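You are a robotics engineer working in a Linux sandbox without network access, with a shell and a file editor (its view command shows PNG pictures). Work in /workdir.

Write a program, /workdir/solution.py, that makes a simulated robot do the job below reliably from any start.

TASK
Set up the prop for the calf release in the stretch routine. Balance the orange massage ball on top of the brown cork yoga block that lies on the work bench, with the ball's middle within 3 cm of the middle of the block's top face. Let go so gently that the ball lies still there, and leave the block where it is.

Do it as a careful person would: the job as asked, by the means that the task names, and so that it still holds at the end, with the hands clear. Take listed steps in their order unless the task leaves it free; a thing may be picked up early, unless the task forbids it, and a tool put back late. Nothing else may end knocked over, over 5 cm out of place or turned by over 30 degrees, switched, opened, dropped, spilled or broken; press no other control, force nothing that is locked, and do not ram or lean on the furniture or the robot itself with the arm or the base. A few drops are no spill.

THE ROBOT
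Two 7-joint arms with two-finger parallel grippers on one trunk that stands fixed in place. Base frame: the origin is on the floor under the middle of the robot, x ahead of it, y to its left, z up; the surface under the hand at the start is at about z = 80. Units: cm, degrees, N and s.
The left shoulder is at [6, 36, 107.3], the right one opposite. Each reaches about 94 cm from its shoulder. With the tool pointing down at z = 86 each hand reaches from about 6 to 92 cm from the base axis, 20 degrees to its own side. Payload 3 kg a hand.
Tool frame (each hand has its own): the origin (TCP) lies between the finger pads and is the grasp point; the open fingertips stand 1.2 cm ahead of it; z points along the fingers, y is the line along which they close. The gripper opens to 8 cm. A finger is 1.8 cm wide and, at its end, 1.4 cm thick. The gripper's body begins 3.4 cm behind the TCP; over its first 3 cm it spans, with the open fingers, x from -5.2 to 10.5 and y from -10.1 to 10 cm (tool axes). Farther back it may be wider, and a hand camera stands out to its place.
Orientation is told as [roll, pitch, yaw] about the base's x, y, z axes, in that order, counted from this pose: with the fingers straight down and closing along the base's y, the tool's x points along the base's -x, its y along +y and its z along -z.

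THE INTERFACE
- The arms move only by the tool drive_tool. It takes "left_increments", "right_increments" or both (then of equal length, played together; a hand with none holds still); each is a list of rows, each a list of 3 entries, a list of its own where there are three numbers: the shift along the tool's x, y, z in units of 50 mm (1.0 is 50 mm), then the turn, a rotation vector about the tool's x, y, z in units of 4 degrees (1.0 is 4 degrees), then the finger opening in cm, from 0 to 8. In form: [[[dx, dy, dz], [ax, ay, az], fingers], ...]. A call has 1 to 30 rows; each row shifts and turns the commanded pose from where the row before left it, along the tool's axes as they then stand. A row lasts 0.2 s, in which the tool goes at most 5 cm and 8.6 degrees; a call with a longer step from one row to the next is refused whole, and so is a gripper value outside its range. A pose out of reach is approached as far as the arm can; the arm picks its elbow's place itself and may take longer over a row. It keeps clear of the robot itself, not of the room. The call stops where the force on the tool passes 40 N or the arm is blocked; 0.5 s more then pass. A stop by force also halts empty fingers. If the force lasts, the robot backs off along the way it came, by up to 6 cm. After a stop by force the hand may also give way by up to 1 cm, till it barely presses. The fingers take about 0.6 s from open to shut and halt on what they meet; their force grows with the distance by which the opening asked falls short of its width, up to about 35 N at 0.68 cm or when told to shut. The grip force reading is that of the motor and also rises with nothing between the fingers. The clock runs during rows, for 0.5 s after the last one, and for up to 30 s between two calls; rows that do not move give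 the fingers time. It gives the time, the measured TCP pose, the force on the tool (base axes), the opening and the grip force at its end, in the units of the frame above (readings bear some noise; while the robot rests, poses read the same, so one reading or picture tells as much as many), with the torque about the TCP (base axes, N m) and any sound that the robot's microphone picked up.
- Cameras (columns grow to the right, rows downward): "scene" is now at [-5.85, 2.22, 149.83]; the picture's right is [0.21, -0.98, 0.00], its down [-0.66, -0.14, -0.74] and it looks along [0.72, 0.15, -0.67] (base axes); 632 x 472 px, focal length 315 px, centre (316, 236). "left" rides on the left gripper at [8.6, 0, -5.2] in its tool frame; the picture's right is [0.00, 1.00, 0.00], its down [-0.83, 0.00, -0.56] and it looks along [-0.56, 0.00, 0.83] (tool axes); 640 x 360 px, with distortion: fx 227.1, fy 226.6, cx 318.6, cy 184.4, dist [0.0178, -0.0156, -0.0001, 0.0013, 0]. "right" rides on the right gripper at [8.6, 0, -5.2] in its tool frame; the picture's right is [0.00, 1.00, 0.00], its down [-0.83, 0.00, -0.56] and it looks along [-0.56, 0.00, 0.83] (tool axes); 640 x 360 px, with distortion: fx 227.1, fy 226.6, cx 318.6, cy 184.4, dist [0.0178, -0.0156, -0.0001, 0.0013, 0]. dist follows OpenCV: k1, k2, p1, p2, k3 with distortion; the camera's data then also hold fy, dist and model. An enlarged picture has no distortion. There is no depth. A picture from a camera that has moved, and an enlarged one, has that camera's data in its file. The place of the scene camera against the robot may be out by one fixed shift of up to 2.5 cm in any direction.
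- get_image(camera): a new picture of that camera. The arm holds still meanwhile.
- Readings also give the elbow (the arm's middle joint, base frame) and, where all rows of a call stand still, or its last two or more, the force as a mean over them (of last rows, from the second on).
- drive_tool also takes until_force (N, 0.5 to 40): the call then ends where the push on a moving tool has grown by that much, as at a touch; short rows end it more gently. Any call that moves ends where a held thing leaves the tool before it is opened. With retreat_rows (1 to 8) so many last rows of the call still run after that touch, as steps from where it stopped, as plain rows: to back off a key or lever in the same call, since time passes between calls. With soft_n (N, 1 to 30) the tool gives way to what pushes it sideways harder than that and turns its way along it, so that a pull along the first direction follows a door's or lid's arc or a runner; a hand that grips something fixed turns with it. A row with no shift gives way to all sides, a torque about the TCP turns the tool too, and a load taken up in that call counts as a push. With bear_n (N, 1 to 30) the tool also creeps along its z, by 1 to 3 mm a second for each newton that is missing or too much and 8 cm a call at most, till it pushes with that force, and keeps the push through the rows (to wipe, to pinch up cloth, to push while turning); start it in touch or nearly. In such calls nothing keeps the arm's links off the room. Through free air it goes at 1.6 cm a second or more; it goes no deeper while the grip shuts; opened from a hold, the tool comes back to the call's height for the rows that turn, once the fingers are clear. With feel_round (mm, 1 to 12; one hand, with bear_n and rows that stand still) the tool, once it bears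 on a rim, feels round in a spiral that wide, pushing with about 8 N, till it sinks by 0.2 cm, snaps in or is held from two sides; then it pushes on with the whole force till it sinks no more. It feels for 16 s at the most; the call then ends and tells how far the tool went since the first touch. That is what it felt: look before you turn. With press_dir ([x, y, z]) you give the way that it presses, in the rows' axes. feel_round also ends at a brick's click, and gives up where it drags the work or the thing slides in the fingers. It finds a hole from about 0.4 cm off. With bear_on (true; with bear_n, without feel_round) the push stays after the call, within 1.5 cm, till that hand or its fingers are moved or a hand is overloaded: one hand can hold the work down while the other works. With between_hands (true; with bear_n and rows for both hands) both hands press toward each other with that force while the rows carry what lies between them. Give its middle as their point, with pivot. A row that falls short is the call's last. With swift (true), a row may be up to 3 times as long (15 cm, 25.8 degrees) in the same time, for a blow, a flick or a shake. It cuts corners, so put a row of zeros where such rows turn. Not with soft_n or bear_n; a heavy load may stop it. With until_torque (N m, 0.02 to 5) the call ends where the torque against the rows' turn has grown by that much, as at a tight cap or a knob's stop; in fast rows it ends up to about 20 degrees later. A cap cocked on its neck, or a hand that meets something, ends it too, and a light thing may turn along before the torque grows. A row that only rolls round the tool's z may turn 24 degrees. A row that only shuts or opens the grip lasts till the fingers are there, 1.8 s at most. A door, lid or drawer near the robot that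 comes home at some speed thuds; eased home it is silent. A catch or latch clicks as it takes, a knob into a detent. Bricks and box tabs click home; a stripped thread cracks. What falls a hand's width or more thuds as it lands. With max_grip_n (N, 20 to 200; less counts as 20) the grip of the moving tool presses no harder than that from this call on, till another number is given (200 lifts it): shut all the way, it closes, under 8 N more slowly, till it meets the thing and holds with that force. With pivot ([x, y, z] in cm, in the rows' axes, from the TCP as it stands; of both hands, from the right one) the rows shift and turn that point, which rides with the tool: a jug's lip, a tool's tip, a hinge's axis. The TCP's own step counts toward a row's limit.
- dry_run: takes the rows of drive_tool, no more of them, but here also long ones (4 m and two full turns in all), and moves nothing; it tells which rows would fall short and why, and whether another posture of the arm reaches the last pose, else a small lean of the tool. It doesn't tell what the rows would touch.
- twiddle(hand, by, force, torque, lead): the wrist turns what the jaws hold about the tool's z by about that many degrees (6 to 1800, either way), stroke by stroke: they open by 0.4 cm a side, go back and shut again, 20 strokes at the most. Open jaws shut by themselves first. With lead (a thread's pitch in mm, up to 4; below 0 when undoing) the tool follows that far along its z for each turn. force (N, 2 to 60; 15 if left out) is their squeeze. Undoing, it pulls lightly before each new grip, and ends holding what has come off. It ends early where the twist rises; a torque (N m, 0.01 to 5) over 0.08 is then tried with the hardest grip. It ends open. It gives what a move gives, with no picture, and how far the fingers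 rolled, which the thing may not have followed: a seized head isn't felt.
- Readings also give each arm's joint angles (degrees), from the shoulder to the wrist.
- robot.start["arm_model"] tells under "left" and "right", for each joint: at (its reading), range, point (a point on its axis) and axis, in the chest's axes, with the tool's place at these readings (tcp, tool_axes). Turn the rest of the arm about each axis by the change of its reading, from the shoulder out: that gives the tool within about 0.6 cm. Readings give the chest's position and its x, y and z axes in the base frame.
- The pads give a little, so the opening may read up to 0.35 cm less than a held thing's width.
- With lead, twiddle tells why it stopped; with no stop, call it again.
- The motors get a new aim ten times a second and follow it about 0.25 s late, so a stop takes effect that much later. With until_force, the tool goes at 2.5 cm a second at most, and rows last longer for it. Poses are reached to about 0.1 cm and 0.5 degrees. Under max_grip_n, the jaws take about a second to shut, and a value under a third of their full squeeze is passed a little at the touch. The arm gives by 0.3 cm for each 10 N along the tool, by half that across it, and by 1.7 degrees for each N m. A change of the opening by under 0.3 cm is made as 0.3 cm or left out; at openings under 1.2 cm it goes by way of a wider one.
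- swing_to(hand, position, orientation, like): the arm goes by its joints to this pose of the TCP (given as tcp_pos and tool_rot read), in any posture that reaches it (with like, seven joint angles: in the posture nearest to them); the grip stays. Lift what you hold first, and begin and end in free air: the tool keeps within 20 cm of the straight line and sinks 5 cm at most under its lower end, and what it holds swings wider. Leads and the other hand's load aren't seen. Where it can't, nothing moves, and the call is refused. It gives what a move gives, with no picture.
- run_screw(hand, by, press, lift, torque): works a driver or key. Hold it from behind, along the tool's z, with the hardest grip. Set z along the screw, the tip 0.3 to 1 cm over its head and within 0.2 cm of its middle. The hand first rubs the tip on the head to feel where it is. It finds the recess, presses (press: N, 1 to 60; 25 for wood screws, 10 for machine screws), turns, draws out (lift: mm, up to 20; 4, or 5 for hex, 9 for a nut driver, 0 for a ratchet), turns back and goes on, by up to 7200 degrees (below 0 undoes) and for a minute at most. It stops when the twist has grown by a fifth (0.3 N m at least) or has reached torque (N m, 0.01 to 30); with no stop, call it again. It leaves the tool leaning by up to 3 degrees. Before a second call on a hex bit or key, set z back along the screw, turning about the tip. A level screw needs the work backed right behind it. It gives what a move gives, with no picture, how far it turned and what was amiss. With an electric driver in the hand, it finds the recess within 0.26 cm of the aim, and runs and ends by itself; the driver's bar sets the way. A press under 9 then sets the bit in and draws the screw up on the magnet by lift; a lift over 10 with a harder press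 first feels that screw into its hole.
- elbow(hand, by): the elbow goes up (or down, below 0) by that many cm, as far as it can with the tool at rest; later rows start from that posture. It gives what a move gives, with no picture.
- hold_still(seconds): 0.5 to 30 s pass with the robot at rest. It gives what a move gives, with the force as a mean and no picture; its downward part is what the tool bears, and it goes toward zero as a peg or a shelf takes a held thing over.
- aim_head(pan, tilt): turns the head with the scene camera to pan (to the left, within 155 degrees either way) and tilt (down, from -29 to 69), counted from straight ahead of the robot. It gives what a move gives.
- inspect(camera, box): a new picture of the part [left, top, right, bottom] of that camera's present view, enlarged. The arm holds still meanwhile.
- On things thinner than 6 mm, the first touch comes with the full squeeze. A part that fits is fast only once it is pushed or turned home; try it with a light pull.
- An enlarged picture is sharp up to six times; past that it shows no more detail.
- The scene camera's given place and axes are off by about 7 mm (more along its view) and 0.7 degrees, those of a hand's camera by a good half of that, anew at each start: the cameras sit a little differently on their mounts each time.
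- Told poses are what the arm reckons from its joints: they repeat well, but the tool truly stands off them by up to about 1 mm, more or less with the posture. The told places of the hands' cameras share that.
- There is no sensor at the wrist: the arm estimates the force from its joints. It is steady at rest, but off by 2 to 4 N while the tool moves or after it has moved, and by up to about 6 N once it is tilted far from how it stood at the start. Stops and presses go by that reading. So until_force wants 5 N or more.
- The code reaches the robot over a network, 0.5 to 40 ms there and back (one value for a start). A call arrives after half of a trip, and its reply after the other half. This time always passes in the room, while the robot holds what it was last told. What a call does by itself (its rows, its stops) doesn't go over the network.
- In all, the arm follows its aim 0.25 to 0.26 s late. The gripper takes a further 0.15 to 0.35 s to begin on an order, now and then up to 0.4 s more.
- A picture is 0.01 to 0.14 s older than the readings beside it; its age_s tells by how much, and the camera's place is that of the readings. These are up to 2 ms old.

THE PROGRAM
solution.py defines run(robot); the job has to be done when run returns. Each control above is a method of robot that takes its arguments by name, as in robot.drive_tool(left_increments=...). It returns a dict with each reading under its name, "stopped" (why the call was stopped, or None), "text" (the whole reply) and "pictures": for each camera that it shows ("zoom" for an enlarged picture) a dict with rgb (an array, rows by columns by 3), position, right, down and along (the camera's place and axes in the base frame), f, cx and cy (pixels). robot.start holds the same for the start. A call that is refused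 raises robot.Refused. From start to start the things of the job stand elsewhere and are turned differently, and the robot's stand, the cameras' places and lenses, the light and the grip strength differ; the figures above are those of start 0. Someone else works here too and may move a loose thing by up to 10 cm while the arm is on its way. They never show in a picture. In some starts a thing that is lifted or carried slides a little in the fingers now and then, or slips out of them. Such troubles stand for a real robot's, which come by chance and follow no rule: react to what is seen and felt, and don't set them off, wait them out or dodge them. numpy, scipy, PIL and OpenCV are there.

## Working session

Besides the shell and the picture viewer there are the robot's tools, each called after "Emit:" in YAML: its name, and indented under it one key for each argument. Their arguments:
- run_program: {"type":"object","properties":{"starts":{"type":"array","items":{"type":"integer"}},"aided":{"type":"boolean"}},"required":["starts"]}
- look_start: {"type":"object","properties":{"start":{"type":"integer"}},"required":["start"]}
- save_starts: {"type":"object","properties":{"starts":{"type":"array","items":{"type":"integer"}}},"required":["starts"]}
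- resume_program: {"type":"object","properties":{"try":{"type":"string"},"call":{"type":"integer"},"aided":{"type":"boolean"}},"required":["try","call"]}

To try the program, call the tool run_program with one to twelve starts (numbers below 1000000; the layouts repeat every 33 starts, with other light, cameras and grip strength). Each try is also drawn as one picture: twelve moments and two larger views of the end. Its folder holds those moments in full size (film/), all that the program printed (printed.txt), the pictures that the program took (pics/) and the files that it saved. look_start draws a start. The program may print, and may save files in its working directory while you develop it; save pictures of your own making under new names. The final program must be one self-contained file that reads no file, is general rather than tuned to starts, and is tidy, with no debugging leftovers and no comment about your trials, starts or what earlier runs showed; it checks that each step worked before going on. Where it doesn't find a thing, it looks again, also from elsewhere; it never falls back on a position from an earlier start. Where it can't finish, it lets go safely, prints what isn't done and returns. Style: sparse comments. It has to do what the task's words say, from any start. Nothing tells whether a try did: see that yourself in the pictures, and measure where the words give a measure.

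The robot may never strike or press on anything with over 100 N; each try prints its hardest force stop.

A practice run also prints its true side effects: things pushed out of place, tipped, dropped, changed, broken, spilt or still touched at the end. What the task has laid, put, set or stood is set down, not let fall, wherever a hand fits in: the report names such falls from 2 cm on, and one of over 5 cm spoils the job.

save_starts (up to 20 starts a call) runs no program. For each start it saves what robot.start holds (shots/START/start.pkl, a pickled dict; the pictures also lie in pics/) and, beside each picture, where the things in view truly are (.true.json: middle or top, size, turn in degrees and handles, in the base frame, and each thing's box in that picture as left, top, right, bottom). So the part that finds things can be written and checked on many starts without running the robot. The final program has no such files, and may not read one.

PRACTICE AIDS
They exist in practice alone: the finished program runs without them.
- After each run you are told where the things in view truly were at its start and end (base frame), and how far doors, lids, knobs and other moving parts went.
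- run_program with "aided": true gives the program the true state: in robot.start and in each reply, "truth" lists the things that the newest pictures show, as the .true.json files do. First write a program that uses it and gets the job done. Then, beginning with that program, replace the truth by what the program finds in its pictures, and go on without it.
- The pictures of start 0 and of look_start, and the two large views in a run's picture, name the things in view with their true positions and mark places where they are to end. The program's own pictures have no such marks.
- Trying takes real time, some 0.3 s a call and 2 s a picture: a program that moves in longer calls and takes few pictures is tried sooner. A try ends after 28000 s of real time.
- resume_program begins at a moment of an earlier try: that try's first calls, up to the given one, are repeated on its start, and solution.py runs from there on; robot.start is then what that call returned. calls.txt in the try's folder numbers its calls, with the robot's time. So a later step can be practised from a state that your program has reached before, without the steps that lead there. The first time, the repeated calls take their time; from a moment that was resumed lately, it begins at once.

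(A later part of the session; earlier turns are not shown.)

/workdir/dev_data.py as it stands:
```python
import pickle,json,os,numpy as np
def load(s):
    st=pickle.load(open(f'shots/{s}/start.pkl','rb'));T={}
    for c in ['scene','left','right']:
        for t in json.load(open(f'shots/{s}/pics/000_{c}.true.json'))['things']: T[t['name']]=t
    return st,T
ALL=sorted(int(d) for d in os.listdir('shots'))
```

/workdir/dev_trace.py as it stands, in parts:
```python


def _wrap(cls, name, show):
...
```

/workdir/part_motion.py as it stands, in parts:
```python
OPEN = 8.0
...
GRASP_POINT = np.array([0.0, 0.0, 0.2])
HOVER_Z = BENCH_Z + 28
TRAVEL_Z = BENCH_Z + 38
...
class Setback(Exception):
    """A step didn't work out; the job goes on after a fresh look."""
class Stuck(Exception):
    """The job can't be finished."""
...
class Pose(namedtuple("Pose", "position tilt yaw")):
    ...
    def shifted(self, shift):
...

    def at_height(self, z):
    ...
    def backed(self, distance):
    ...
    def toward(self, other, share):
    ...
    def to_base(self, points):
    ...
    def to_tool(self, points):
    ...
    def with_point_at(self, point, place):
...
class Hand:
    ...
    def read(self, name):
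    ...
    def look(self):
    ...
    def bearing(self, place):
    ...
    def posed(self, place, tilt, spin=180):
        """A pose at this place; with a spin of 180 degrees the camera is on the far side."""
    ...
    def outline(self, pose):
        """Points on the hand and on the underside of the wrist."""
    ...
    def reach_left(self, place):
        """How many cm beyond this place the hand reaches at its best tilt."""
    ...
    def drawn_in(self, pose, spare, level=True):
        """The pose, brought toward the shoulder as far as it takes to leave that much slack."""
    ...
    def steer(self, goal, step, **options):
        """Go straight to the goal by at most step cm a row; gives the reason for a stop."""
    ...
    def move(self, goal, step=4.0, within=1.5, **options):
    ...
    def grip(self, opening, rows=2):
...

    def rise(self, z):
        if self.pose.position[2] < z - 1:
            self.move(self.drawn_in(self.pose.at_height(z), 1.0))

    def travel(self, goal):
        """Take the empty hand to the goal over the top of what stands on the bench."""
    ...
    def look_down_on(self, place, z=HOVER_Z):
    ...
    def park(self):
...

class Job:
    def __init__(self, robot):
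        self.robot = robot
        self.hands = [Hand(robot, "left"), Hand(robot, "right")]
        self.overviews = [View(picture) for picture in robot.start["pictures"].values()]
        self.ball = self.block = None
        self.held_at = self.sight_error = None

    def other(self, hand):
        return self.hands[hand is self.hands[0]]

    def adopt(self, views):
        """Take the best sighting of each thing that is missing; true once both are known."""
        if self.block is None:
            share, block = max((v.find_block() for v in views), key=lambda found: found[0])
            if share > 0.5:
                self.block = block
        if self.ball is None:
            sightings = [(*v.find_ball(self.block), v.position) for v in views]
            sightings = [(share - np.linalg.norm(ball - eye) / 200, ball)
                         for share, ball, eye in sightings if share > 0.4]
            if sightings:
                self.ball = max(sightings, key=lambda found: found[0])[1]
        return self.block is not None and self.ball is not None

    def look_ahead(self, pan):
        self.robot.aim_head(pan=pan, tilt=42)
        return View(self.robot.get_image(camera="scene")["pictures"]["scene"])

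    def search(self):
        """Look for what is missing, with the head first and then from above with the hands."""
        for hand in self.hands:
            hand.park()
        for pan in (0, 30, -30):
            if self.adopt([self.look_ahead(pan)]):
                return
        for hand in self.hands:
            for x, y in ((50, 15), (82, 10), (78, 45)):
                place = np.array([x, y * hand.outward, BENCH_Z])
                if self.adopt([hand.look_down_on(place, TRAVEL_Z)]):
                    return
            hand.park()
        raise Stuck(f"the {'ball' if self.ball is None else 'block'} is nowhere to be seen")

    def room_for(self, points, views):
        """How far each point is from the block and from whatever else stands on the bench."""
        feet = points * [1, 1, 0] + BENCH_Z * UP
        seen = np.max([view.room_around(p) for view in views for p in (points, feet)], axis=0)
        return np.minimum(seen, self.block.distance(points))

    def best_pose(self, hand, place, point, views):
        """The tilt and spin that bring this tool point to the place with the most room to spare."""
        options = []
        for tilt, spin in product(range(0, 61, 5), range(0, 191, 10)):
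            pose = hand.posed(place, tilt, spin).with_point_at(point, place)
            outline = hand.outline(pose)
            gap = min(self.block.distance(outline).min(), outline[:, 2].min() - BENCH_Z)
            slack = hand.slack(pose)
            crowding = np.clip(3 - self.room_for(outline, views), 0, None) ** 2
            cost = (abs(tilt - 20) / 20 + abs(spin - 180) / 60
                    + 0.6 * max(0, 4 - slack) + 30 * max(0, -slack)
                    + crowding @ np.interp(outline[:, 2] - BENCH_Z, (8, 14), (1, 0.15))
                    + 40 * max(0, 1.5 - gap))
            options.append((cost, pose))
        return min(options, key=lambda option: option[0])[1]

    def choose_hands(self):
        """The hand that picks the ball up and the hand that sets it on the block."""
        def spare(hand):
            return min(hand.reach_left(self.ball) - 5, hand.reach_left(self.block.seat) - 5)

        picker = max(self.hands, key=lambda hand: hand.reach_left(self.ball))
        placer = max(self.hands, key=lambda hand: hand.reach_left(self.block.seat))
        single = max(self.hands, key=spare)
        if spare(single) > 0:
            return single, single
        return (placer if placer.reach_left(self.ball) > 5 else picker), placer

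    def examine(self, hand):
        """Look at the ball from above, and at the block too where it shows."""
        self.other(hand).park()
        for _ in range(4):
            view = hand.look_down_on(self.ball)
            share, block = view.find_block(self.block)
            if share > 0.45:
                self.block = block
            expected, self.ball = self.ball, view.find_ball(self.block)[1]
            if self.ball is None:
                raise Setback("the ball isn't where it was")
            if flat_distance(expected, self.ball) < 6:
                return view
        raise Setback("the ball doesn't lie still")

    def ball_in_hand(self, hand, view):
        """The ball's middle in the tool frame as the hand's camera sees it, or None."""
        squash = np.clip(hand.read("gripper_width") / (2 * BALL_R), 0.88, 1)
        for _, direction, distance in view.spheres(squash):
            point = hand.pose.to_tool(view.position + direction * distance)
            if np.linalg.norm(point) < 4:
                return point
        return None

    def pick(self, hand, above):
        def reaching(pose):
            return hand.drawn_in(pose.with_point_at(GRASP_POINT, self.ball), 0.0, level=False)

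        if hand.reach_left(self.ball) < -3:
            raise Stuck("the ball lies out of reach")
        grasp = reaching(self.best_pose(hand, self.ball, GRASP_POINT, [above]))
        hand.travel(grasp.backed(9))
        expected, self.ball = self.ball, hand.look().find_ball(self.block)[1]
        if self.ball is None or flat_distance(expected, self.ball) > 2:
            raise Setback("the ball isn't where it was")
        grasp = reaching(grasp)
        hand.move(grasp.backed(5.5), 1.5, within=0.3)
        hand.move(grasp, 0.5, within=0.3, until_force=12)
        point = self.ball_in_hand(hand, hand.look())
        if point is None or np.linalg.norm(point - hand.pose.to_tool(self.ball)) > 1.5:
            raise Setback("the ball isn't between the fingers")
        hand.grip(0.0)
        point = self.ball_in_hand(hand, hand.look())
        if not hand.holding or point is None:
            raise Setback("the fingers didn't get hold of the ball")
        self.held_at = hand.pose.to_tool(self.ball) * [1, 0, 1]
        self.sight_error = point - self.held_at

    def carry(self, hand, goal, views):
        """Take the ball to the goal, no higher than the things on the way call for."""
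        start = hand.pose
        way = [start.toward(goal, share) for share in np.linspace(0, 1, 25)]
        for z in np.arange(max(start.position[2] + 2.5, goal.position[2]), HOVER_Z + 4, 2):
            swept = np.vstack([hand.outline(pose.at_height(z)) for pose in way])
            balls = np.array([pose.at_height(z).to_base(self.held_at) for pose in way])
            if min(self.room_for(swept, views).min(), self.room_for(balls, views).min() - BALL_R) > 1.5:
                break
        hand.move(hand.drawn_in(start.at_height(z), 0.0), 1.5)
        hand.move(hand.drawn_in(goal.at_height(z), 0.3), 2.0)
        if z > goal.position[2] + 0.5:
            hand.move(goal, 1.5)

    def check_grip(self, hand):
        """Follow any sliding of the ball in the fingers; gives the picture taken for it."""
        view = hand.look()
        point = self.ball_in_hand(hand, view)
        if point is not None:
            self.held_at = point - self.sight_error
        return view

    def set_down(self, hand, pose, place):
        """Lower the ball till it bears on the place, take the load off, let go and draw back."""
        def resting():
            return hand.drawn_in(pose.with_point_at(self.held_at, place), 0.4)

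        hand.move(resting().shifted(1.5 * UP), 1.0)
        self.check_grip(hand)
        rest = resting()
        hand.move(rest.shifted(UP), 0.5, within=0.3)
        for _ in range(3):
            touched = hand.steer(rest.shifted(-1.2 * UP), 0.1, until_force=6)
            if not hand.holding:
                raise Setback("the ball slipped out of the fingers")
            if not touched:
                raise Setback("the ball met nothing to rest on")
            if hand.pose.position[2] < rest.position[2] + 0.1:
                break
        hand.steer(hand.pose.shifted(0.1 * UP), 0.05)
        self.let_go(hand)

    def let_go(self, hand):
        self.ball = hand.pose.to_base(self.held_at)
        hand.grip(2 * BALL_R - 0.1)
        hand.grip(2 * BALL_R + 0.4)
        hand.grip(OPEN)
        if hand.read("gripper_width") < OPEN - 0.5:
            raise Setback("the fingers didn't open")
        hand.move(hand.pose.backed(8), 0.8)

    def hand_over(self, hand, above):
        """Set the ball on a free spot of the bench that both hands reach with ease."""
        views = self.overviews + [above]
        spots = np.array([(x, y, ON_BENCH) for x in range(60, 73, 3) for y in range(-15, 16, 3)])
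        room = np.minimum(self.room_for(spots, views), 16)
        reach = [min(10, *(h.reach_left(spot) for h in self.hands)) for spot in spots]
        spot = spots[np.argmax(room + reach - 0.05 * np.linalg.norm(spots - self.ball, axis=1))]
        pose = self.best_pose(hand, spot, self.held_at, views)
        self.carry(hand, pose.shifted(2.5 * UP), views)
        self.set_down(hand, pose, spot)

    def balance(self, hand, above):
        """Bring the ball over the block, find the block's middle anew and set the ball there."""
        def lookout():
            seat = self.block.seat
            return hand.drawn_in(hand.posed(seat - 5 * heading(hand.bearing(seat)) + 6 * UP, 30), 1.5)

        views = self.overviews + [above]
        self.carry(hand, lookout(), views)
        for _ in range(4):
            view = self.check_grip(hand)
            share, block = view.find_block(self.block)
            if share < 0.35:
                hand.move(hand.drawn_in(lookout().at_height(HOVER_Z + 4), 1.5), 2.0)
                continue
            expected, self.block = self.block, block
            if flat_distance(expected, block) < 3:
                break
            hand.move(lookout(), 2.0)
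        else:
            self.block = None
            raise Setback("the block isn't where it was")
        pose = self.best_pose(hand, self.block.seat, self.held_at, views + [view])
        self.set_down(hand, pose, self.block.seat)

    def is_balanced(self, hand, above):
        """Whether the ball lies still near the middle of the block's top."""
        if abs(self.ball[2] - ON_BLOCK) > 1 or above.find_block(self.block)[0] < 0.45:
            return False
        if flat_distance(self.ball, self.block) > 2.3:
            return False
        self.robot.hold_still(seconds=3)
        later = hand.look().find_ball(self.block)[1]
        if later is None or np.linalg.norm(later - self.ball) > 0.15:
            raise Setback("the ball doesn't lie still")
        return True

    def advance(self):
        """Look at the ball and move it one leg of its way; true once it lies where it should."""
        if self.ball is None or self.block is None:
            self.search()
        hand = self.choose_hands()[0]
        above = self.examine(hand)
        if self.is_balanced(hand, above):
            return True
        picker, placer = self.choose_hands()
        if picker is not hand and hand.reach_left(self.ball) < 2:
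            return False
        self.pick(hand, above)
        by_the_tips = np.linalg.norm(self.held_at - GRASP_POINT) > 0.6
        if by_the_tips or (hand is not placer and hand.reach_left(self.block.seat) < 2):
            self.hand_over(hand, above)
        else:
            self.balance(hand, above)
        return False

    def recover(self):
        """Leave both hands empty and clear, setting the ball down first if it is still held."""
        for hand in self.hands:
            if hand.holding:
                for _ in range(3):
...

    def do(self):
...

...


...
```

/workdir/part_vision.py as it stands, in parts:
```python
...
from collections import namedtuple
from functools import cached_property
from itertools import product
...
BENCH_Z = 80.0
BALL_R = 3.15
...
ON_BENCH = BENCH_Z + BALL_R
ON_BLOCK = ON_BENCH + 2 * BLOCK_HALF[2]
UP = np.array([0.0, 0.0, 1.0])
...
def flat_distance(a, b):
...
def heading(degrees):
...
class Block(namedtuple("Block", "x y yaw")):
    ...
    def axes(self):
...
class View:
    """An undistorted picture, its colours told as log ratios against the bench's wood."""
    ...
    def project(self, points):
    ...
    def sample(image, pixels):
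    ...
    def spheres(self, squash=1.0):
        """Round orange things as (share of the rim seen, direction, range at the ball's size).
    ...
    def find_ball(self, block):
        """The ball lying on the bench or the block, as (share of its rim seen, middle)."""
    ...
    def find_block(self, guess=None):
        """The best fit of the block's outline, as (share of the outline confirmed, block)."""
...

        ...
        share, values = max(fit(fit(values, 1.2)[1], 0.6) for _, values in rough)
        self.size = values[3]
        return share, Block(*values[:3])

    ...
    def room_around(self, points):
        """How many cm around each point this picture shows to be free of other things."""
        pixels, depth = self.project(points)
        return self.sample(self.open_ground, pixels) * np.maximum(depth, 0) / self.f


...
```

```bash
cd /workdir; python3 - <<'E'
s=open('part_vision.py').read()
s=s.replace("        self.size = values[3]\n","")
s=s.replace('''        """How many cm around each point this picture shows to be free of other things."""
        pixels, depth = self.project(points)
        return self.sample(self.open_ground, pixels) * np.maximum(depth, 0) / self.f
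''','''        """How many cm are seen to be free around each point, or around the bench under it."""
        pixels, depth = self.project(np.stack([points, points * [1, 1, 0] + BENCH_Z * UP]))
        return (self.sample(self.open_ground, pixels) * np.maximum(depth, 0)).max(axis=0) / self.f
''')
open('part_vision.py','w').write(s)
s=open('part_motion.py').read()
s=s[:s.index('class Job:')]
s=s.replace('''    def rise(self, z):''','''    def raise_elbow(self):
        with suppress(self.robot.Refused):
            self.reading = self.robot.elbow(hand=self.side, by=8)

    def rise(self, z):''')
s+='''class Job:
    def __init__(self, robot):
        self.robot = robot
        self.hands = [Hand(robot, "left"), Hand(robot, "right")]
        self.views = [View(robot.start["pictures"][name]) for name in ("scene", "left", "right")]
        self.ball = self.block = None
        self.block_lost = True
        self.set_on_block = False
        self.head_error = np.zeros(3)
        self.held_at = GRASP_POINT
        self.sight_error = np.zeros(3)

    # Finding things

    def adopt(self, views):
        """Take the best near sighting of each missing thing; true once both are known."""
        def best(sightings):
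            ranked = [(share - flat_distance(thing, view.position) / 150 - view.position[2] / 200,
                       thing) for view, (share, thing) in zip(views, sightings) if share > 0.47]
            return max(ranked, key=lambda found: found[0])[1] if ranked else None

        if self.block_lost:
            self.block = best([view.find_block() for view in views])
            self.block_lost = self.block is None
        if self.ball is None:
            self.ball = best([view.find_ball(self.block) for view in views])
        return self.ball is not None and not self.block_lost

    def survey(self):
        """Find both things in the first pictures and line the head's camera up with the hands'."""
        self.adopt(self.views)
        by_head = self.views[0].find_ball(self.block)[1]
        if by_head is not None and self.ball is not None and flat_distance(by_head, self.ball) < 8:
            self.head_error = (by_head - self.ball) * [1, 1, 0]
            self.views[0].position -= self.head_error

    def look_with_head(self):
        view = View(self.robot.get_image(camera="scene")["pictures"]["scene"])
        view.position -= self.head_error
        self.views.append(view)
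        return view

    def search(self):
        """Look for what is missing, with the head first and then from above with the hands."""
        for hand in self.hands:
            hand.park()
        for pan in (0, 30, -30):
            self.robot.aim_head(pan=pan, tilt=42)
            if self.adopt([self.look_with_head()]):
                return
        self.robot.aim_head(pan=0, tilt=42)
        for hand in self.hands:
            for x, y in ((50, 15), (80, 10), (65, 45)):
                place = np.array([x, y * hand.outward, BENCH_Z])
                if self.adopt([hand.look_down_on(place, TRAVEL_Z)]):
                    return
            hand.park()
        raise Stuck(f"the {'ball' if self.ball is None else 'block'} is nowhere to be seen")

    def track_block(self, view, beyond=0.0):
        """Update the block's place; gives how far off it was, or None if it doesn't show."""
        share, block = view.find_block(self.block)
        if share < 0.45:
            return None
        shift = flat_distance(block, self.block)
        if shift >= beyond:
            self.block = block
        return shift

    def examine(self, hand):
        """Look at the ball from above; true if the block shows in the same picture."""
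        for other in self.hands:
            if other is not hand:
                other.park()
        for _ in range(4):
            view = hand.look_down_on(self.ball)
            self.views.append(view)
            block_shows = self.track_block(view) is not None
            expected, self.ball = self.ball, view.find_ball(self.block)[1]
            if self.ball is None:
                raise Setback("the ball isn't where it was")
            if flat_distance(expected, self.ball) < 4:
                return block_shows
        raise Setback("the ball doesn't lie still")

    def ball_in_hand(self, hand, view):
        """The ball's middle in the tool frame as the hand's camera sees it, or None."""
        squash = np.clip(hand.read("gripper_width") / (2 * BALL_R), 0.89, 1)
        for _, direction, distance in view.spheres(squash):
            point = hand.pose.to_tool(view.position + direction * distance)
            if np.linalg.norm(point) < 4.5:
                return point
        return None

    # Planning

    def room_for(self, points):
        """How far each point is from the block and from whatever else stands on the bench."""
        seen = np.zeros(len(points))
        for view in self.views:
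            # A newer look from straight above overrules older ones.
            under = np.linalg.norm((points - view.position)[:, :2], axis=1) < 13
            seen[under & (view.axes[2, 2] < -0.98)] = 0
            seen = np.maximum(seen, view.room_around(points))
        return np.minimum(seen, self.block.distance(points))

    def best_pose(self, hand, place, point):
        """The easiest pose with room to spare that has this tool point at the place, and its cost."""
        angles = np.array(list(product(range(0, 61, 5), range(0, 191, 10))), float)
        poses = [hand.posed(place, *pair).with_point_at(point, place) for pair in angles]
        outlines = np.array([hand.outline(pose) for pose in poses])
        heights = outlines[..., 2] - BENCH_Z
        slack = np.array([hand.slack(pose) for pose in poses])
        room = self.room_for(outlines.reshape(-1, 3)).reshape(heights.shape)
        gap = np.minimum(self.block.distance(outlines), heights).min(axis=1)
        crowding = np.maximum(3 - room, 0) ** 2 * np.interp(heights, (8, 14), (1, 0.15))
        costs = (np.abs(angles - (20, 180)) @ (1 / 20, 1 / 60)
                 + 0.6 * np.maximum(4 - slack, 0) + 30 * np.maximum(-slack, 0)
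                 + 0.5 * np.maximum(slack - 40, 0)
                 + crowding.sum(axis=1) + 40 * np.maximum(1.5 - gap, 0))
        return poses[int(np.argmin(costs))], costs.min()

    def placers(self):
        """The hands that reach the block's middle, or else the one that gets nearest."""
        reach = {hand: hand.reach_left(self.block.seat) for hand in self.hands}
        return [hand for hand in self.hands if reach[hand] >= min(4, max(reach.values()))]

    def choose_picker(self, at_ball=None):
        def effort(hand):
            cost = self.best_pose(hand, self.ball, GRASP_POINT)[1]
            return cost - 4 * (hand in self.placers()) - 8 * (hand is at_ball)

        if max(hand.reach_left(self.ball) for hand in self.hands) < (-3 if at_ball else -10):
            raise Stuck("the ball lies out of reach")
        return min(self.hands, key=effort)

    def carry_height(self, hand, goal):
        """The lowest level at which hand and ball clear everything on the way to the goal."""
        start = hand.pose
        way = [start.toward(goal, share) for share in np.linspace(0, 1, 25)]
        z = max(start.position[2], goal.position[2])
        while z < HOVER_Z:
            level = [pose.at_height(z) for pose in way]
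            swept = np.vstack([hand.outline(pose) for pose in level])
            balls = np.array([pose.to_base(self.held_at) for pose in level])
            if min(self.room_for(swept).min(), self.room_for(balls).min() - BALL_R) > 1.2:
                break
            z += 2
        return z

    # Handling the ball

    @property
    def firmly_held(self):
        return abs(self.held_at[0]) < 1.1 and self.held_at[2] < 1.0

    def pick(self, hand):
        def reaching(pose):
            return hand.drawn_in(pose.with_point_at(GRASP_POINT, self.ball), 0.0, level=False)

        grasp = reaching(self.best_pose(hand, self.ball, GRASP_POINT)[0])
        hand.travel(grasp.backed(9))
        if grasp.tilt > 35:
            hand.raise_elbow()
        view = hand.look()
        if (self.track_block(view, beyond=3) or 0) > 3:
            raise Setback("the block isn't where it was")
        ball = view.find_ball(self.block)[1]
        if ball is None or flat_distance(ball, self.ball) > 2:
            raise Setback("the ball isn't where it was")
        self.ball, self.set_on_block = ball, False
        grasp = reaching(grasp)
        hand.move(grasp.backed(5.5), 1.5, within=0.3)
        hand.move(grasp, 0.5, within=0.3, until_force=12)
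        point = self.ball_in_hand(hand, hand.look())
        if point is None or np.linalg.norm(point - hand.pose.to_tool(self.ball)) > 2.2:
            raise Setback("the ball isn't between the fingers")
        hand.grip(0.0)
        if not hand.holding:
            raise Setback("the fingers didn't get hold of the ball")
        self.held_at = hand.pose.to_tool(self.ball) * [1, 0, 1]
        gripped = self.ball_in_hand(hand, hand.look())
        self.sight_error = (point if gripped is None else gripped) - self.held_at

    def check_grip(self, hand):
        """Follow any sliding of the ball in the fingers; gives the picture taken for it."""
        view = hand.look()
        point = self.ball_in_hand(hand, view)
        if point is not None:
            self.held_at = (point - self.sight_error) * [1, 0, 1]
        else:
            hand.grip(0.0)
            if not hand.holding:
                raise Setback("the ball slipped out of the fingers")
        return view

    def carry(self, hand, goal, watch=False):
        """Take the ball to the goal; with watch, break off where it works loose early on."""
        z = self.carry_height(hand, goal)
        start, end = hand.drawn_in(hand.pose.at_height(z), 0.0), hand.drawn_in(goal.at_height(z), 0.3)
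        hand.move(start, 2.0)
        length = flat_distance(start.position, end.position)
        if watch and length > 32:
            hand.move(start.toward(end, 1 - 24 / length), 2.5)
            self.track_block(self.check_grip(hand), beyond=3)
            if not self.firmly_held:
                raise Setback("the ball has slid to the edge of the pads")
        hand.move(end, 2.5)
        if z > goal.position[2] + 0.5:
            hand.move(goal, 2.0)

    def set_down(self, hand, pose, place):
        """Lower the ball till it bears on the place, ease the load and let go."""
        def resting():
            return hand.drawn_in(pose.with_point_at(self.held_at, place), 0.4)

        hand.move(resting().shifted(1.5 * UP), 1.2)
        if (self.track_block(self.check_grip(hand), beyond=2.5) or 0) > 2.5:
            raise Setback("the block isn't where it was")
        rest = resting()
        hand.move(rest.shifted(UP), 0.5, within=0.3)
        for _ in range(3):
            touched = hand.steer(rest.shifted(-1.2 * UP), 0.1, until_force=6)
            if not hand.holding:
                raise Setback("the ball slipped out of the fingers")
            if not touched:
                raise Setback("the ball met nothing to rest on")
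            self.check_grip(hand)
            if hand.pose.to_base(self.held_at)[2] < place[2] + 0.15:
                break
        hand.steer(hand.pose.shifted(0.1 * UP), 0.05)
        self.let_go(hand)

    def let_go(self, hand):
        self.ball = hand.pose.to_base(self.held_at)
        for opening in (2 * BALL_R - 0.1, 2 * BALL_R + 0.4, OPEN):
            hand.grip(opening)
        if hand.read("gripper_width") < OPEN - 0.5:
            hand.grip(OPEN, rows=5)
        hand.move(hand.pose.backed(8), 0.8)

    def put_aside(self, hand):
        """Set the ball on a free spot of the bench, for a fresh grip or for the other hand."""
        self.track_block(self.look_with_head(), beyond=3)
        here = hand.pose.position
        spots = np.array([(x, y, 0.0) for x in range(60, 73, 3) for y in range(-21, 22, 3)]
                         + [self.ball + (here - self.ball) * share for share in (0.4, 0.7, 1)])
        spots[:, 2] = ON_BENCH
        reach = [min(10, hand.reach_left(spot), max(h.reach_left(spot) for h in self.placers()))
                 for spot in spots]
        merit = (np.minimum(self.room_for(spots), 14) + reach
                 - 0.06 * np.linalg.norm(spots - here, axis=1)
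                 - 0.04 * np.linalg.norm(spots - self.block.seat, axis=1))
        spot = spots[np.argmax(merit)]
        pose = self.best_pose(hand, spot, self.held_at)[0]
        self.carry(hand, pose.shifted(2.5 * UP))
        self.set_down(hand, pose, spot)

    def balance(self, hand):
        """Bring the ball over the block, find the block's middle anew and set the ball there."""
        def lookout(height):
            seat = self.block.seat
            above = seat - 4 * heading(hand.bearing(seat)) + height * UP
            return hand.drawn_in(hand.posed(above, 30), 1.0)

        self.carry(hand, lookout(5), watch=True)
        for _ in range(4):
            shift = self.track_block(self.check_grip(hand))
            if shift is not None and shift < 3:
                break
            hand.move(lookout(20 if shift is None else 5), 2.5)
        else:
            self.block_lost = True
            raise Setback("the block isn't where it was")
        if hand.reach_left(self.block.seat) < -2:
            self.put_aside(hand)
            if hand in self.placers():
                raise Stuck("the block's middle is out of reach")
            return
        self.set_down(hand, self.best_pose(hand, self.block.seat, self.held_at)[0], self.block.seat)
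        self.set_on_block = True

    def is_balanced(self, hand):
        """Whether the ball lies still near the middle of the block's top."""
        if abs(self.ball[2] - ON_BLOCK) > 2 or flat_distance(self.ball, self.block) > 2.5:
            return False
        self.robot.hold_still(seconds=3)
        later = hand.look().find_ball(self.block)[1]
        if later is None or flat_distance(later, self.ball) > 0.15:
            raise Setback("the ball doesn't lie still")
        return True

    # The whole job

    def clear_hands(self):
        """Open a hand that has lost the ball, and draw empty hands back from the things."""
        for hand in self.hands:
            if hand.holding:
                continue
            if hand.opening != OPEN:
                self.ball = hand.pose.at_height(ON_BENCH).position
                hand.grip(OPEN)
            if hand.pose.position[2] < ON_BLOCK + 3:
                hand.steer(hand.pose.backed(7), 1.0)

    def advance(self):
        """Move the ball one leg of its way; true once it is seen to lie where it should."""
        self.clear_hands()
        hand = next((hand for hand in self.hands if hand.holding), None)
        if hand is None:
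            if self.ball is None or self.block_lost:
                self.search()
            at_work = [hand for hand in self.hands if not hand.parked]
            hand = at_work[0] if self.set_on_block and at_work else self.choose_picker()
            if self.examine(hand) and self.set_on_block and self.is_balanced(hand):
                return True
            self.set_on_block = False
            if self.choose_picker(at_ball=hand) is not hand:
                return False
            self.pick(hand)
        if self.firmly_held and hand in self.placers() and not self.block_lost:
            self.balance(hand)
        else:
            self.put_aside(hand)
        return False

    def do(self):
        self.survey()
        for _ in range(20):
            try:
                if self.advance():
                    return
            except (Setback, self.robot.Refused) as setback:
                print(f"Trying again: {setback}")
        raise Stuck("too many tries failed")

    def withdraw(self):
        """Leave both hands empty and clear; a ball that is still held is lowered first."""
        try:
            for hand in self.hands:
                if hand.holding:
                    hand.steer(hand.pose.at_height(ON_BENCH - 1), 0.3, until_force=8)
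                    self.let_go(hand)
            self.clear_hands()
            for hand in self.hands:
                hand.park()
        except (Setback, self.robot.Refused) as setback:
            print(f"The hands couldn't be drawn back all the way: {setback}")


def run(robot):
    job = Job(robot)
    try:
        job.do()
        print(f"The ball lies still, {flat_distance(job.ball, job.block):.1f} cm "
              "from the middle of the block's top.")
    except Stuck as reason:
        print(f"Not done: the ball isn't balanced on the block, as {reason}.")
    job.withdraw()
'''
open('part_motion.py','w').write(s)
s=open('part_vision.py').read().replace("from functools","from contextlib import suppress\nfrom functools")
open('part_vision.py','w').write(s)
E
cat >> dev_trace.py <<'E'
_wrap(Hand, 'raise_elbow', lambda h, r: f"{h.reading['time']} elbow {h.read('elbow')} {h.read('joint angles')} {h.reading['stopped']} {h.reading['text'][:100]!r}")
E
cat part_vision.py part_motion.py dev_trace.py > solution.py; cat > dev_plan.py <<'E'
from dev_data import *
import time
exec(open('part_vision.py').read()+open('part_motion.py').read())
class R: pass
o=[]
for s in ALL:
    st,T=load(s);r=R();r.start=st;t=time.time();j=Job(r);j.survey()
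    if j.ball is None or j.block is None: o.append(f'{s}: MISSING {j.ball is None} {j.block is None}');continue
    e=(flat_distance(j.ball,T['massage ball']['centre']),flat_distance(j.block,T['yoga block']['centre']))
    h=j.choose_picker();p,c=j.best_pose(h,j.ball,GRASP_POINT)
    o.append('%d: %.1f %.1f '%(s,*e)+'%s%s t%d s%.0f c%.1f'%(h.side[0],'' if h in j.placers() else '*',p.tilt,(h.bearing(j.ball)-p.yaw)*h.outward,c))
print(' | '.join(o),time.time()-t)
E
python3 dev_plan.py
```

```text
0: 0.5 1.1 l t20 s180 c0.0 | 1: 0.2 0.6 l t25 s180 c0.4 | 2: 0.8 0.5 r* t40 s180 c1.1 | 3: 0.7 0.3 r t20 s170 c0.2 | 4: 2.9 0.7 r t20 s170 c0.2 | 5: 0.6 0.7 l t20 s180 c0.0 | 6: 0.2 0.5 l t20 s180 c0.0 | 7: 0.1 0.8 l t20 s180 c0.0 | 8: 0.5 0.3 l t20 s180 c0.0 | 9: 0.3 0.7 l t45 s180 c2.0 | 10: 0.6 0.8 l t20 s180 c0.0 | 11: 0.3 1.8 l t20 s180 c0.0 | 12: 1.1 0.8 l t35 s180 c0.8 | 13: 0.8 0.4 l t20 s180 c0.1 | 14: 0.3 1.2 l t20 s180 c0.0 | 15: 0.7 0.9 r t0 s80 c3.2 | 16: 0.4 0.2 l t45 s180 c1.4 | 17: 0.7 1.3 l t20 s180 c0.0 | 18: 0.2 0.9 l t20 s180 c0.0 | 19: 0.3 0.2 l t20 s180 c0.0 | 20: 0.1 0.5 l t20 s80 c1.7 | 21: 2.4 0.4 l t20 s180 c0.0 | 22: 0.4 1.5 l t20 s180 c0.0 | 23: 1.7 0.1 r* t55 s190 c6.0 | 24: 0.2 1.0 l t20 s180 c0.0 | 25: 0.6 0.6 r* t20 s180 c0.0 | 26: 0.5 0.4 r t20 s180 c0.1 | 27: 0.8 0.5 r* t20 s180 c0.0 | 28: 0.3 0.6 l t20 s180 c0.0 | 29: 0.6 0.5 l t20 s180 c0.0 | 30: 0.1 0.7 l t20 s180 c0.0 | 31: 0.2 1.3 l t20 s180 c0.0 | 32: 0.6 0.3 l t20 s190 c0.2 0.6323020458221436
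```

Emit:
run_program:
  starts: [56,13,12,20,49,41,52,57]

```text
start 56: the program ran to its end; ended at 101 s after 61 calls; force stops 0; side effects: none; picture: runs/009_start56/film.png
truly, at the start (base frame, cm): massage ball middle [94.6, -9.9, 83.1], turned -61.0 degrees; yoga block middle [84.6, 7.2, 83.8], turned -3.0 degrees; add key middle [83.1, -35.5, 85.9], slid to -0.0 (shut 0.0, open 0.2); start key middle [83.1, -39.5, 85.9], slid to -0.0 (shut 0.0, open 0.2); hold timer middle [82.5, -39.5, 82.9], turned -90.0 degrees; clear key middle [83.1, -43.5, 85.9], slid to -0.0 (shut 0.0, open 0.2)
truly, at the end (base frame, cm): massage ball middle [84.8, 7.8, 90.7], turned -48.0 degrees; yoga block middle [84.6, 7.2, 83.8], turned -3.0 degrees
truly, parts that move: add key slides from 0 (shut) to 2 (open) mm: -0 at the start, -0 to -0 on the way, -0 at the end; start key slides from 0 (shut) to 2 (open) mm: -0 at the start, -0 to -0 on the way, -0 at the end; clear key slides from 0 (shut) to 2 (open) mm: -0 at the start, -0 to -0 on the way, -0 at the end; mat spray trigger turns from 0 (shut) to 20 (open) degrees: -0 at the start, -0 to -0 on the way, -0 at the end; middle bench drawer slides from 0 (shut) to 360 (open) mm: 0 at the start, 0 to 0 on the way, 0 at the end
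The ball lies still, 0.6 cm from the middle of the block's top.

start 13: the program ran to its end; ended at 60 s after 36 calls; force stops 0; side effects: none; picture: runs/009_start13/film.png
truly, at the start (base frame, cm): massage ball middle [48.5, -27.0, 83.1], turned -25.0 degrees; yoga block middle [70.2, 4.0, 83.8], turned 166.0 degrees; start key middle [73.1, -39.5, 85.9], slid to -0.0 (shut 0.0, open 0.2); add key middle [73.1, -35.5, 85.9], slid to -0.0 (shut 0.0, open 0.2); clear key middle [73.1, -43.5, 85.9], slid to -0.0 (shut 0.0, open 0.2); hold timer middle [72.5, -39.5, 82.9], turned -90.0 degrees; strap ring middle [69.7, -49.5, 80.2], turned 0.0 degrees; mat spray trigger middle [91.0, -36.9, 98.0], turned to -0.0 degrees (shut 0.0, open 20.0); sponge middle [82.5, -37.5, 81.6]
truly, at the end (base frame, cm): massage ball middle [70.4, 3.8, 90.7], turned 5.0 degrees; yoga block middle [70.2, 4.0, 83.8], turned 166.0 degrees
truly, parts that move: start key slides from 0 (shut) to 2 (open) mm: -0 at the start, -0 to -0 on the way, -0 at the end; add key slides from 0 (shut) to 2 (open) mm: -0 at the start, -0 to -0 on the way, -0 at the end; clear key slides from 0 (shut) to 2 (open) mm: -0 at the start, -0 to -0 on the way, -0 at the end; mat spray trigger turns from 0 (shut) to 20 (open) degrees: -0 at the start, -0 to -0 on the way, -0 at the end; middle bench drawer slides from 0 (shut) to 360 (open) mm: 0 at the start, 0 to 0 on the way, 0 at the end
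The ball lies still, 0.2 cm from the middle of the block's top.

start 12: the program ran to its end; ended at 56 s after 36 calls; force stops 0; side effects: none; picture: runs/009_start12/film.png
truly, at the start (base frame, cm): massage ball middle [86.0, 1.9, 83.1], turned 127.0 degrees; yoga block middle [76.6, 36.4, 83.8], turned -64.0 degrees
truly, at the end (base frame, cm): massage ball middle [76.8, 36.1, 90.7], turned 148.0 degrees; yoga block middle [76.6, 36.4, 83.8], turned -64.0 degrees
truly, parts that move: add key slides from 0 (shut) to 2 (open) mm: -0 at the start, -0 to -0 on the way, -0 at the end; middle bench drawer slides from 0 (shut) to 360 (open) mm: 0 at the start, 0 to 0 on the way, 0 at the end; mat spray trigger turns from 0 (shut) to 20 (open) degrees: -0 at the start, -0 to -0 on the way, -0 at the end; start key slides from 0 (shut) to 2 (open) mm: -0 at the start, -0 to -0 on the way, -0 at the end; clear key slides from 0 (shut) to 2 (open) mm: -0 at the start, -0 to -0 on the way, -0 at the end
The ball lies still, 0.4 cm from the middle of the block's top.

start 20: the program ran to its end; ended at 58 s after 33 calls; force stops 0; side effects: none; picture: runs/009_start20/film.png
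truly, at the start (base frame, cm): massage ball middle [76.0, 12.6, 83.1], turned 145.0 degrees; yoga block middle [72.7, 30.3, 83.8], turned 23.0 degrees; add key middle [78.1, -35.5, 85.9], slid to -0.0 (shut 0.0, open 0.2); middle bench drawer middle [70.0, 0.0, 66.8], slid to 0.0 (shut 0.0, open 36.0); start key middle [78.1, -39.5, 85.9], slid to -0.0 (shut 0.0, open 0.2); mat spray trigger middle [96.0, -36.9, 98.0], turned to -0.0 degrees (shut 0.0, open 20.0)
truly, at the end (base frame, cm): massage ball middle [72.8, 30.4, 90.7], turned 68.0 degrees; yoga block middle [72.7, 30.3, 83.8], turned 23.0 degrees
truly, parts that move: add key slides from 0 (shut) to 2 (open) mm: -0 at the start, -0 to -0 on the way, -0 at the end; middle bench drawer slides from 0 (shut) to 360 (open) mm: 0 at the start, 0 to 0 on the way, 0 at the end; start key slides from 0 (shut) to 2 (open) mm: -0 at the start, -0 to -0 on the way, -0 at the end; mat spray trigger turns from 0 (shut) to 20 (open) degrees: -0 at the start, -0 to -0 on the way, -0 at the end
The ball lies still, 0.2 cm from the middle of the block's top.

start 49: the program ran to its end; ended at 60 s after 36 calls; force stops 0; side effects: none; picture: runs/009_start49/film.png
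truly, at the start (base frame, cm): massage ball middle [66.9, -26.0, 83.1], turned -119.0 degrees; yoga block middle [78.3, 17.0, 83.8], turned 122.0 degrees; add key middle [78.1, -35.5, 85.9], slid to -0.0 (shut 0.0, open 0.2); start key middle [78.1, -39.5, 85.9], slid to -0.0 (shut 0.0, open 0.2); hold timer middle [77.5, -39.5, 82.9], turned -90.0 degrees; clear key middle [78.1, -43.5, 85.9], slid to -0.0 (shut 0.0, open 0.2)
truly, at the end (base frame, cm): massage ball middle [78.6, 16.7, 90.7], turned -90.0 degrees; yoga block middle [78.3, 17.0, 83.8], turned 122.0 degrees
truly, parts that move: add key slides from 0 (shut) to 2 (open) mm: -0 at the start, -0 to -0 on the way, -0 at the end; start key slides from 0 (shut) to 2 (open) mm: -0 at the start, -0 to -0 on the way, -0 at the end; clear key slides from 0 (shut) to 2 (open) mm: -0 at the start, -0 to -0 on the way, -0 at the end; mat spray trigger turns from 0 (shut) to 20 (open) degrees: -0 at the start, -0 to -0 on the way, -0 at the end; middle bench drawer slides from 0 (shut) to 360 (open) mm: 0 at the start, 0 to 0 on the way, 0 at the end
The ball lies still, 0.4 cm from the middle of the block's top.

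start 41: the program ran to its end; ended at 53 s after 32 calls; force stops 0; side effects: none; picture: runs/009_start41/film.png
truly, at the start (base frame, cm): massage ball middle [66.6, -16.0, 83.1], turned -42.0 degrees; yoga block middle [86.0, 6.9, 83.8], turned -110.0 degrees; add key middle [78.1, -35.5, 85.9], slid to -0.0 (shut 0.0, open 0.2); start key middle [78.1, -39.5, 85.9], slid to -0.0 (shut 0.0, open 0.2)
truly, at the end (base frame, cm): massage ball middle [86.0, 6.8, 90.7], turned -21.0 degrees; yoga block middle [86.0, 6.9, 83.8], turned -110.0 degrees
truly, parts that move: add key slides from 0 (shut) to 2 (open) mm: -0 at the start, -0 to -0 on the way, -0 at the end; start key slides from 0 (shut) to 2 (open) mm: -0 at the start, -0 to -0 on the way, -0 at the end; middle bench drawer slides from 0 (shut) to 360 (open) mm: 0 at the start, 0 to 0 on the way, 0 at the end; clear key slides from 0 (shut) to 2 (open) mm: -0 at the start, -0 to -0 on the way, -0 at the end; mat spray trigger turns from 0 (shut) to 20 (open) degrees: -0 at the start, -0 to -0 on the way, -0 at the end
The ball lies still, 0.1 cm from the middle of the block's top.

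start 52: the program ran to its end; ended at 57 s after 34 calls; force stops 0; side effects: none; picture: runs/009_start52/film.png
truly, at the start (base frame, cm): massage ball middle [59.1, -27.2, 83.1], turned 53.0 degrees; yoga block middle [78.3, 24.0, 83.8], turned 1.0 degrees; add key middle [78.1, -40.5, 85.9], slid to -0.0 (shut 0.0, open 0.2); start key middle [78.1, -44.5, 85.9], slid to -0.0 (shut 0.0, open 0.2); mat spray trigger middle [96.0, -41.9, 98.0], turned to -0.0 degrees (shut 0.0, open 20.0); hold timer middle [77.5, -44.5, 82.9], turned -90.0 degrees; clear key middle [78.1, -48.5, 85.9], slid to -0.0 (shut 0.0, open 0.2)
truly, at the end (base frame, cm): massage ball middle [78.7, 24.1, 90.7], turned 94.0 degrees; yoga block middle [78.3, 24.0, 83.8], turned 1.0 degrees
truly, parts that move: add key slides from 0 (shut) to 2 (open) mm: -0 at the start, -0 to -0 on the way, -0 at the end; start key slides from 0 (shut) to 2 (open) mm: -0 at the start, -0 to -0 on the way, -0 at the end; mat spray trigger turns from 0 (shut) to 20 (open) degrees: -0 at the start, -0 to -0 on the way, -0 at the end; clear key slides from 0 (shut) to 2 (open) mm: -0 at the start, -0 to -0 on the way, -0 at the end; middle bench drawer slides from 0 (shut) to 360 (open) mm: 0 at the start, 0 to 0 on the way, 0 at the end
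The ball lies still, 0.2 cm from the middle of the block's top.

start 57: the program ran to its end; ended at 95 s after 62 calls; force stops 0; side effects: none; picture: runs/009_start57/film.png
truly, at the start (base frame, cm): massage ball middle [63.2, -21.7, 83.1], turned -71.0 degrees; yoga block middle [81.3, 35.0, 83.8], turned 173.0 degrees; add key middle [73.1, -35.5, 85.9], slid to -0.0 (shut 0.0, open 0.2); start key middle [73.1, -39.5, 85.9], slid to -0.0 (shut 0.0, open 0.2); hold timer middle [72.5, -39.5, 82.9], turned -90.0 degrees; clear key middle [73.1, -43.5, 85.9], slid to -0.0 (shut 0.0, open 0.2); mat spray trigger middle [91.0, -36.9, 98.0], turned to -0.0 degrees (shut 0.0, open 20.0); sponge middle [82.5, -37.5, 81.6]; strap ring middle [69.7, -49.5, 80.2], turned 0.0 degrees; mat spray middle [94.0, -36.5, 91.2], turned 8.0 degrees; middle bench drawer middle [65.0, 0.0, 66.8], slid to 0.0 (shut 0.0, open 36.0)
truly, at the end (base frame, cm): massage ball middle [81.5, 34.6, 90.7], turned -27.0 degrees; yoga block middle [81.3, 35.0, 83.8], turned 173.0 degrees
truly, parts that move: add key slides from 0 (shut) to 2 (open) mm: -0 at the start, -0 to -0 on the way, -0 at the end; start key slides from 0 (shut) to 2 (open) mm: -0 at the start, -0 to -0 on the way, -0 at the end; clear key slides from 0 (shut) to 2 (open) mm: -0 at the start, -0 to -0 on the way, -0 at the end; mat spray trigger turns from 0 (shut) to 20 (open) degrees: -0 at the start, -0 to -0 on the way, -0 at the end; middle bench drawer slides from 0 (shut) to 360 (open) mm: 0 at the start, 0 to 0 on the way, 0 at the end
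Trying again: the ball has slid to the edge of the pads
The ball lies still, 0.4 cm from the middle of the block's top.
```

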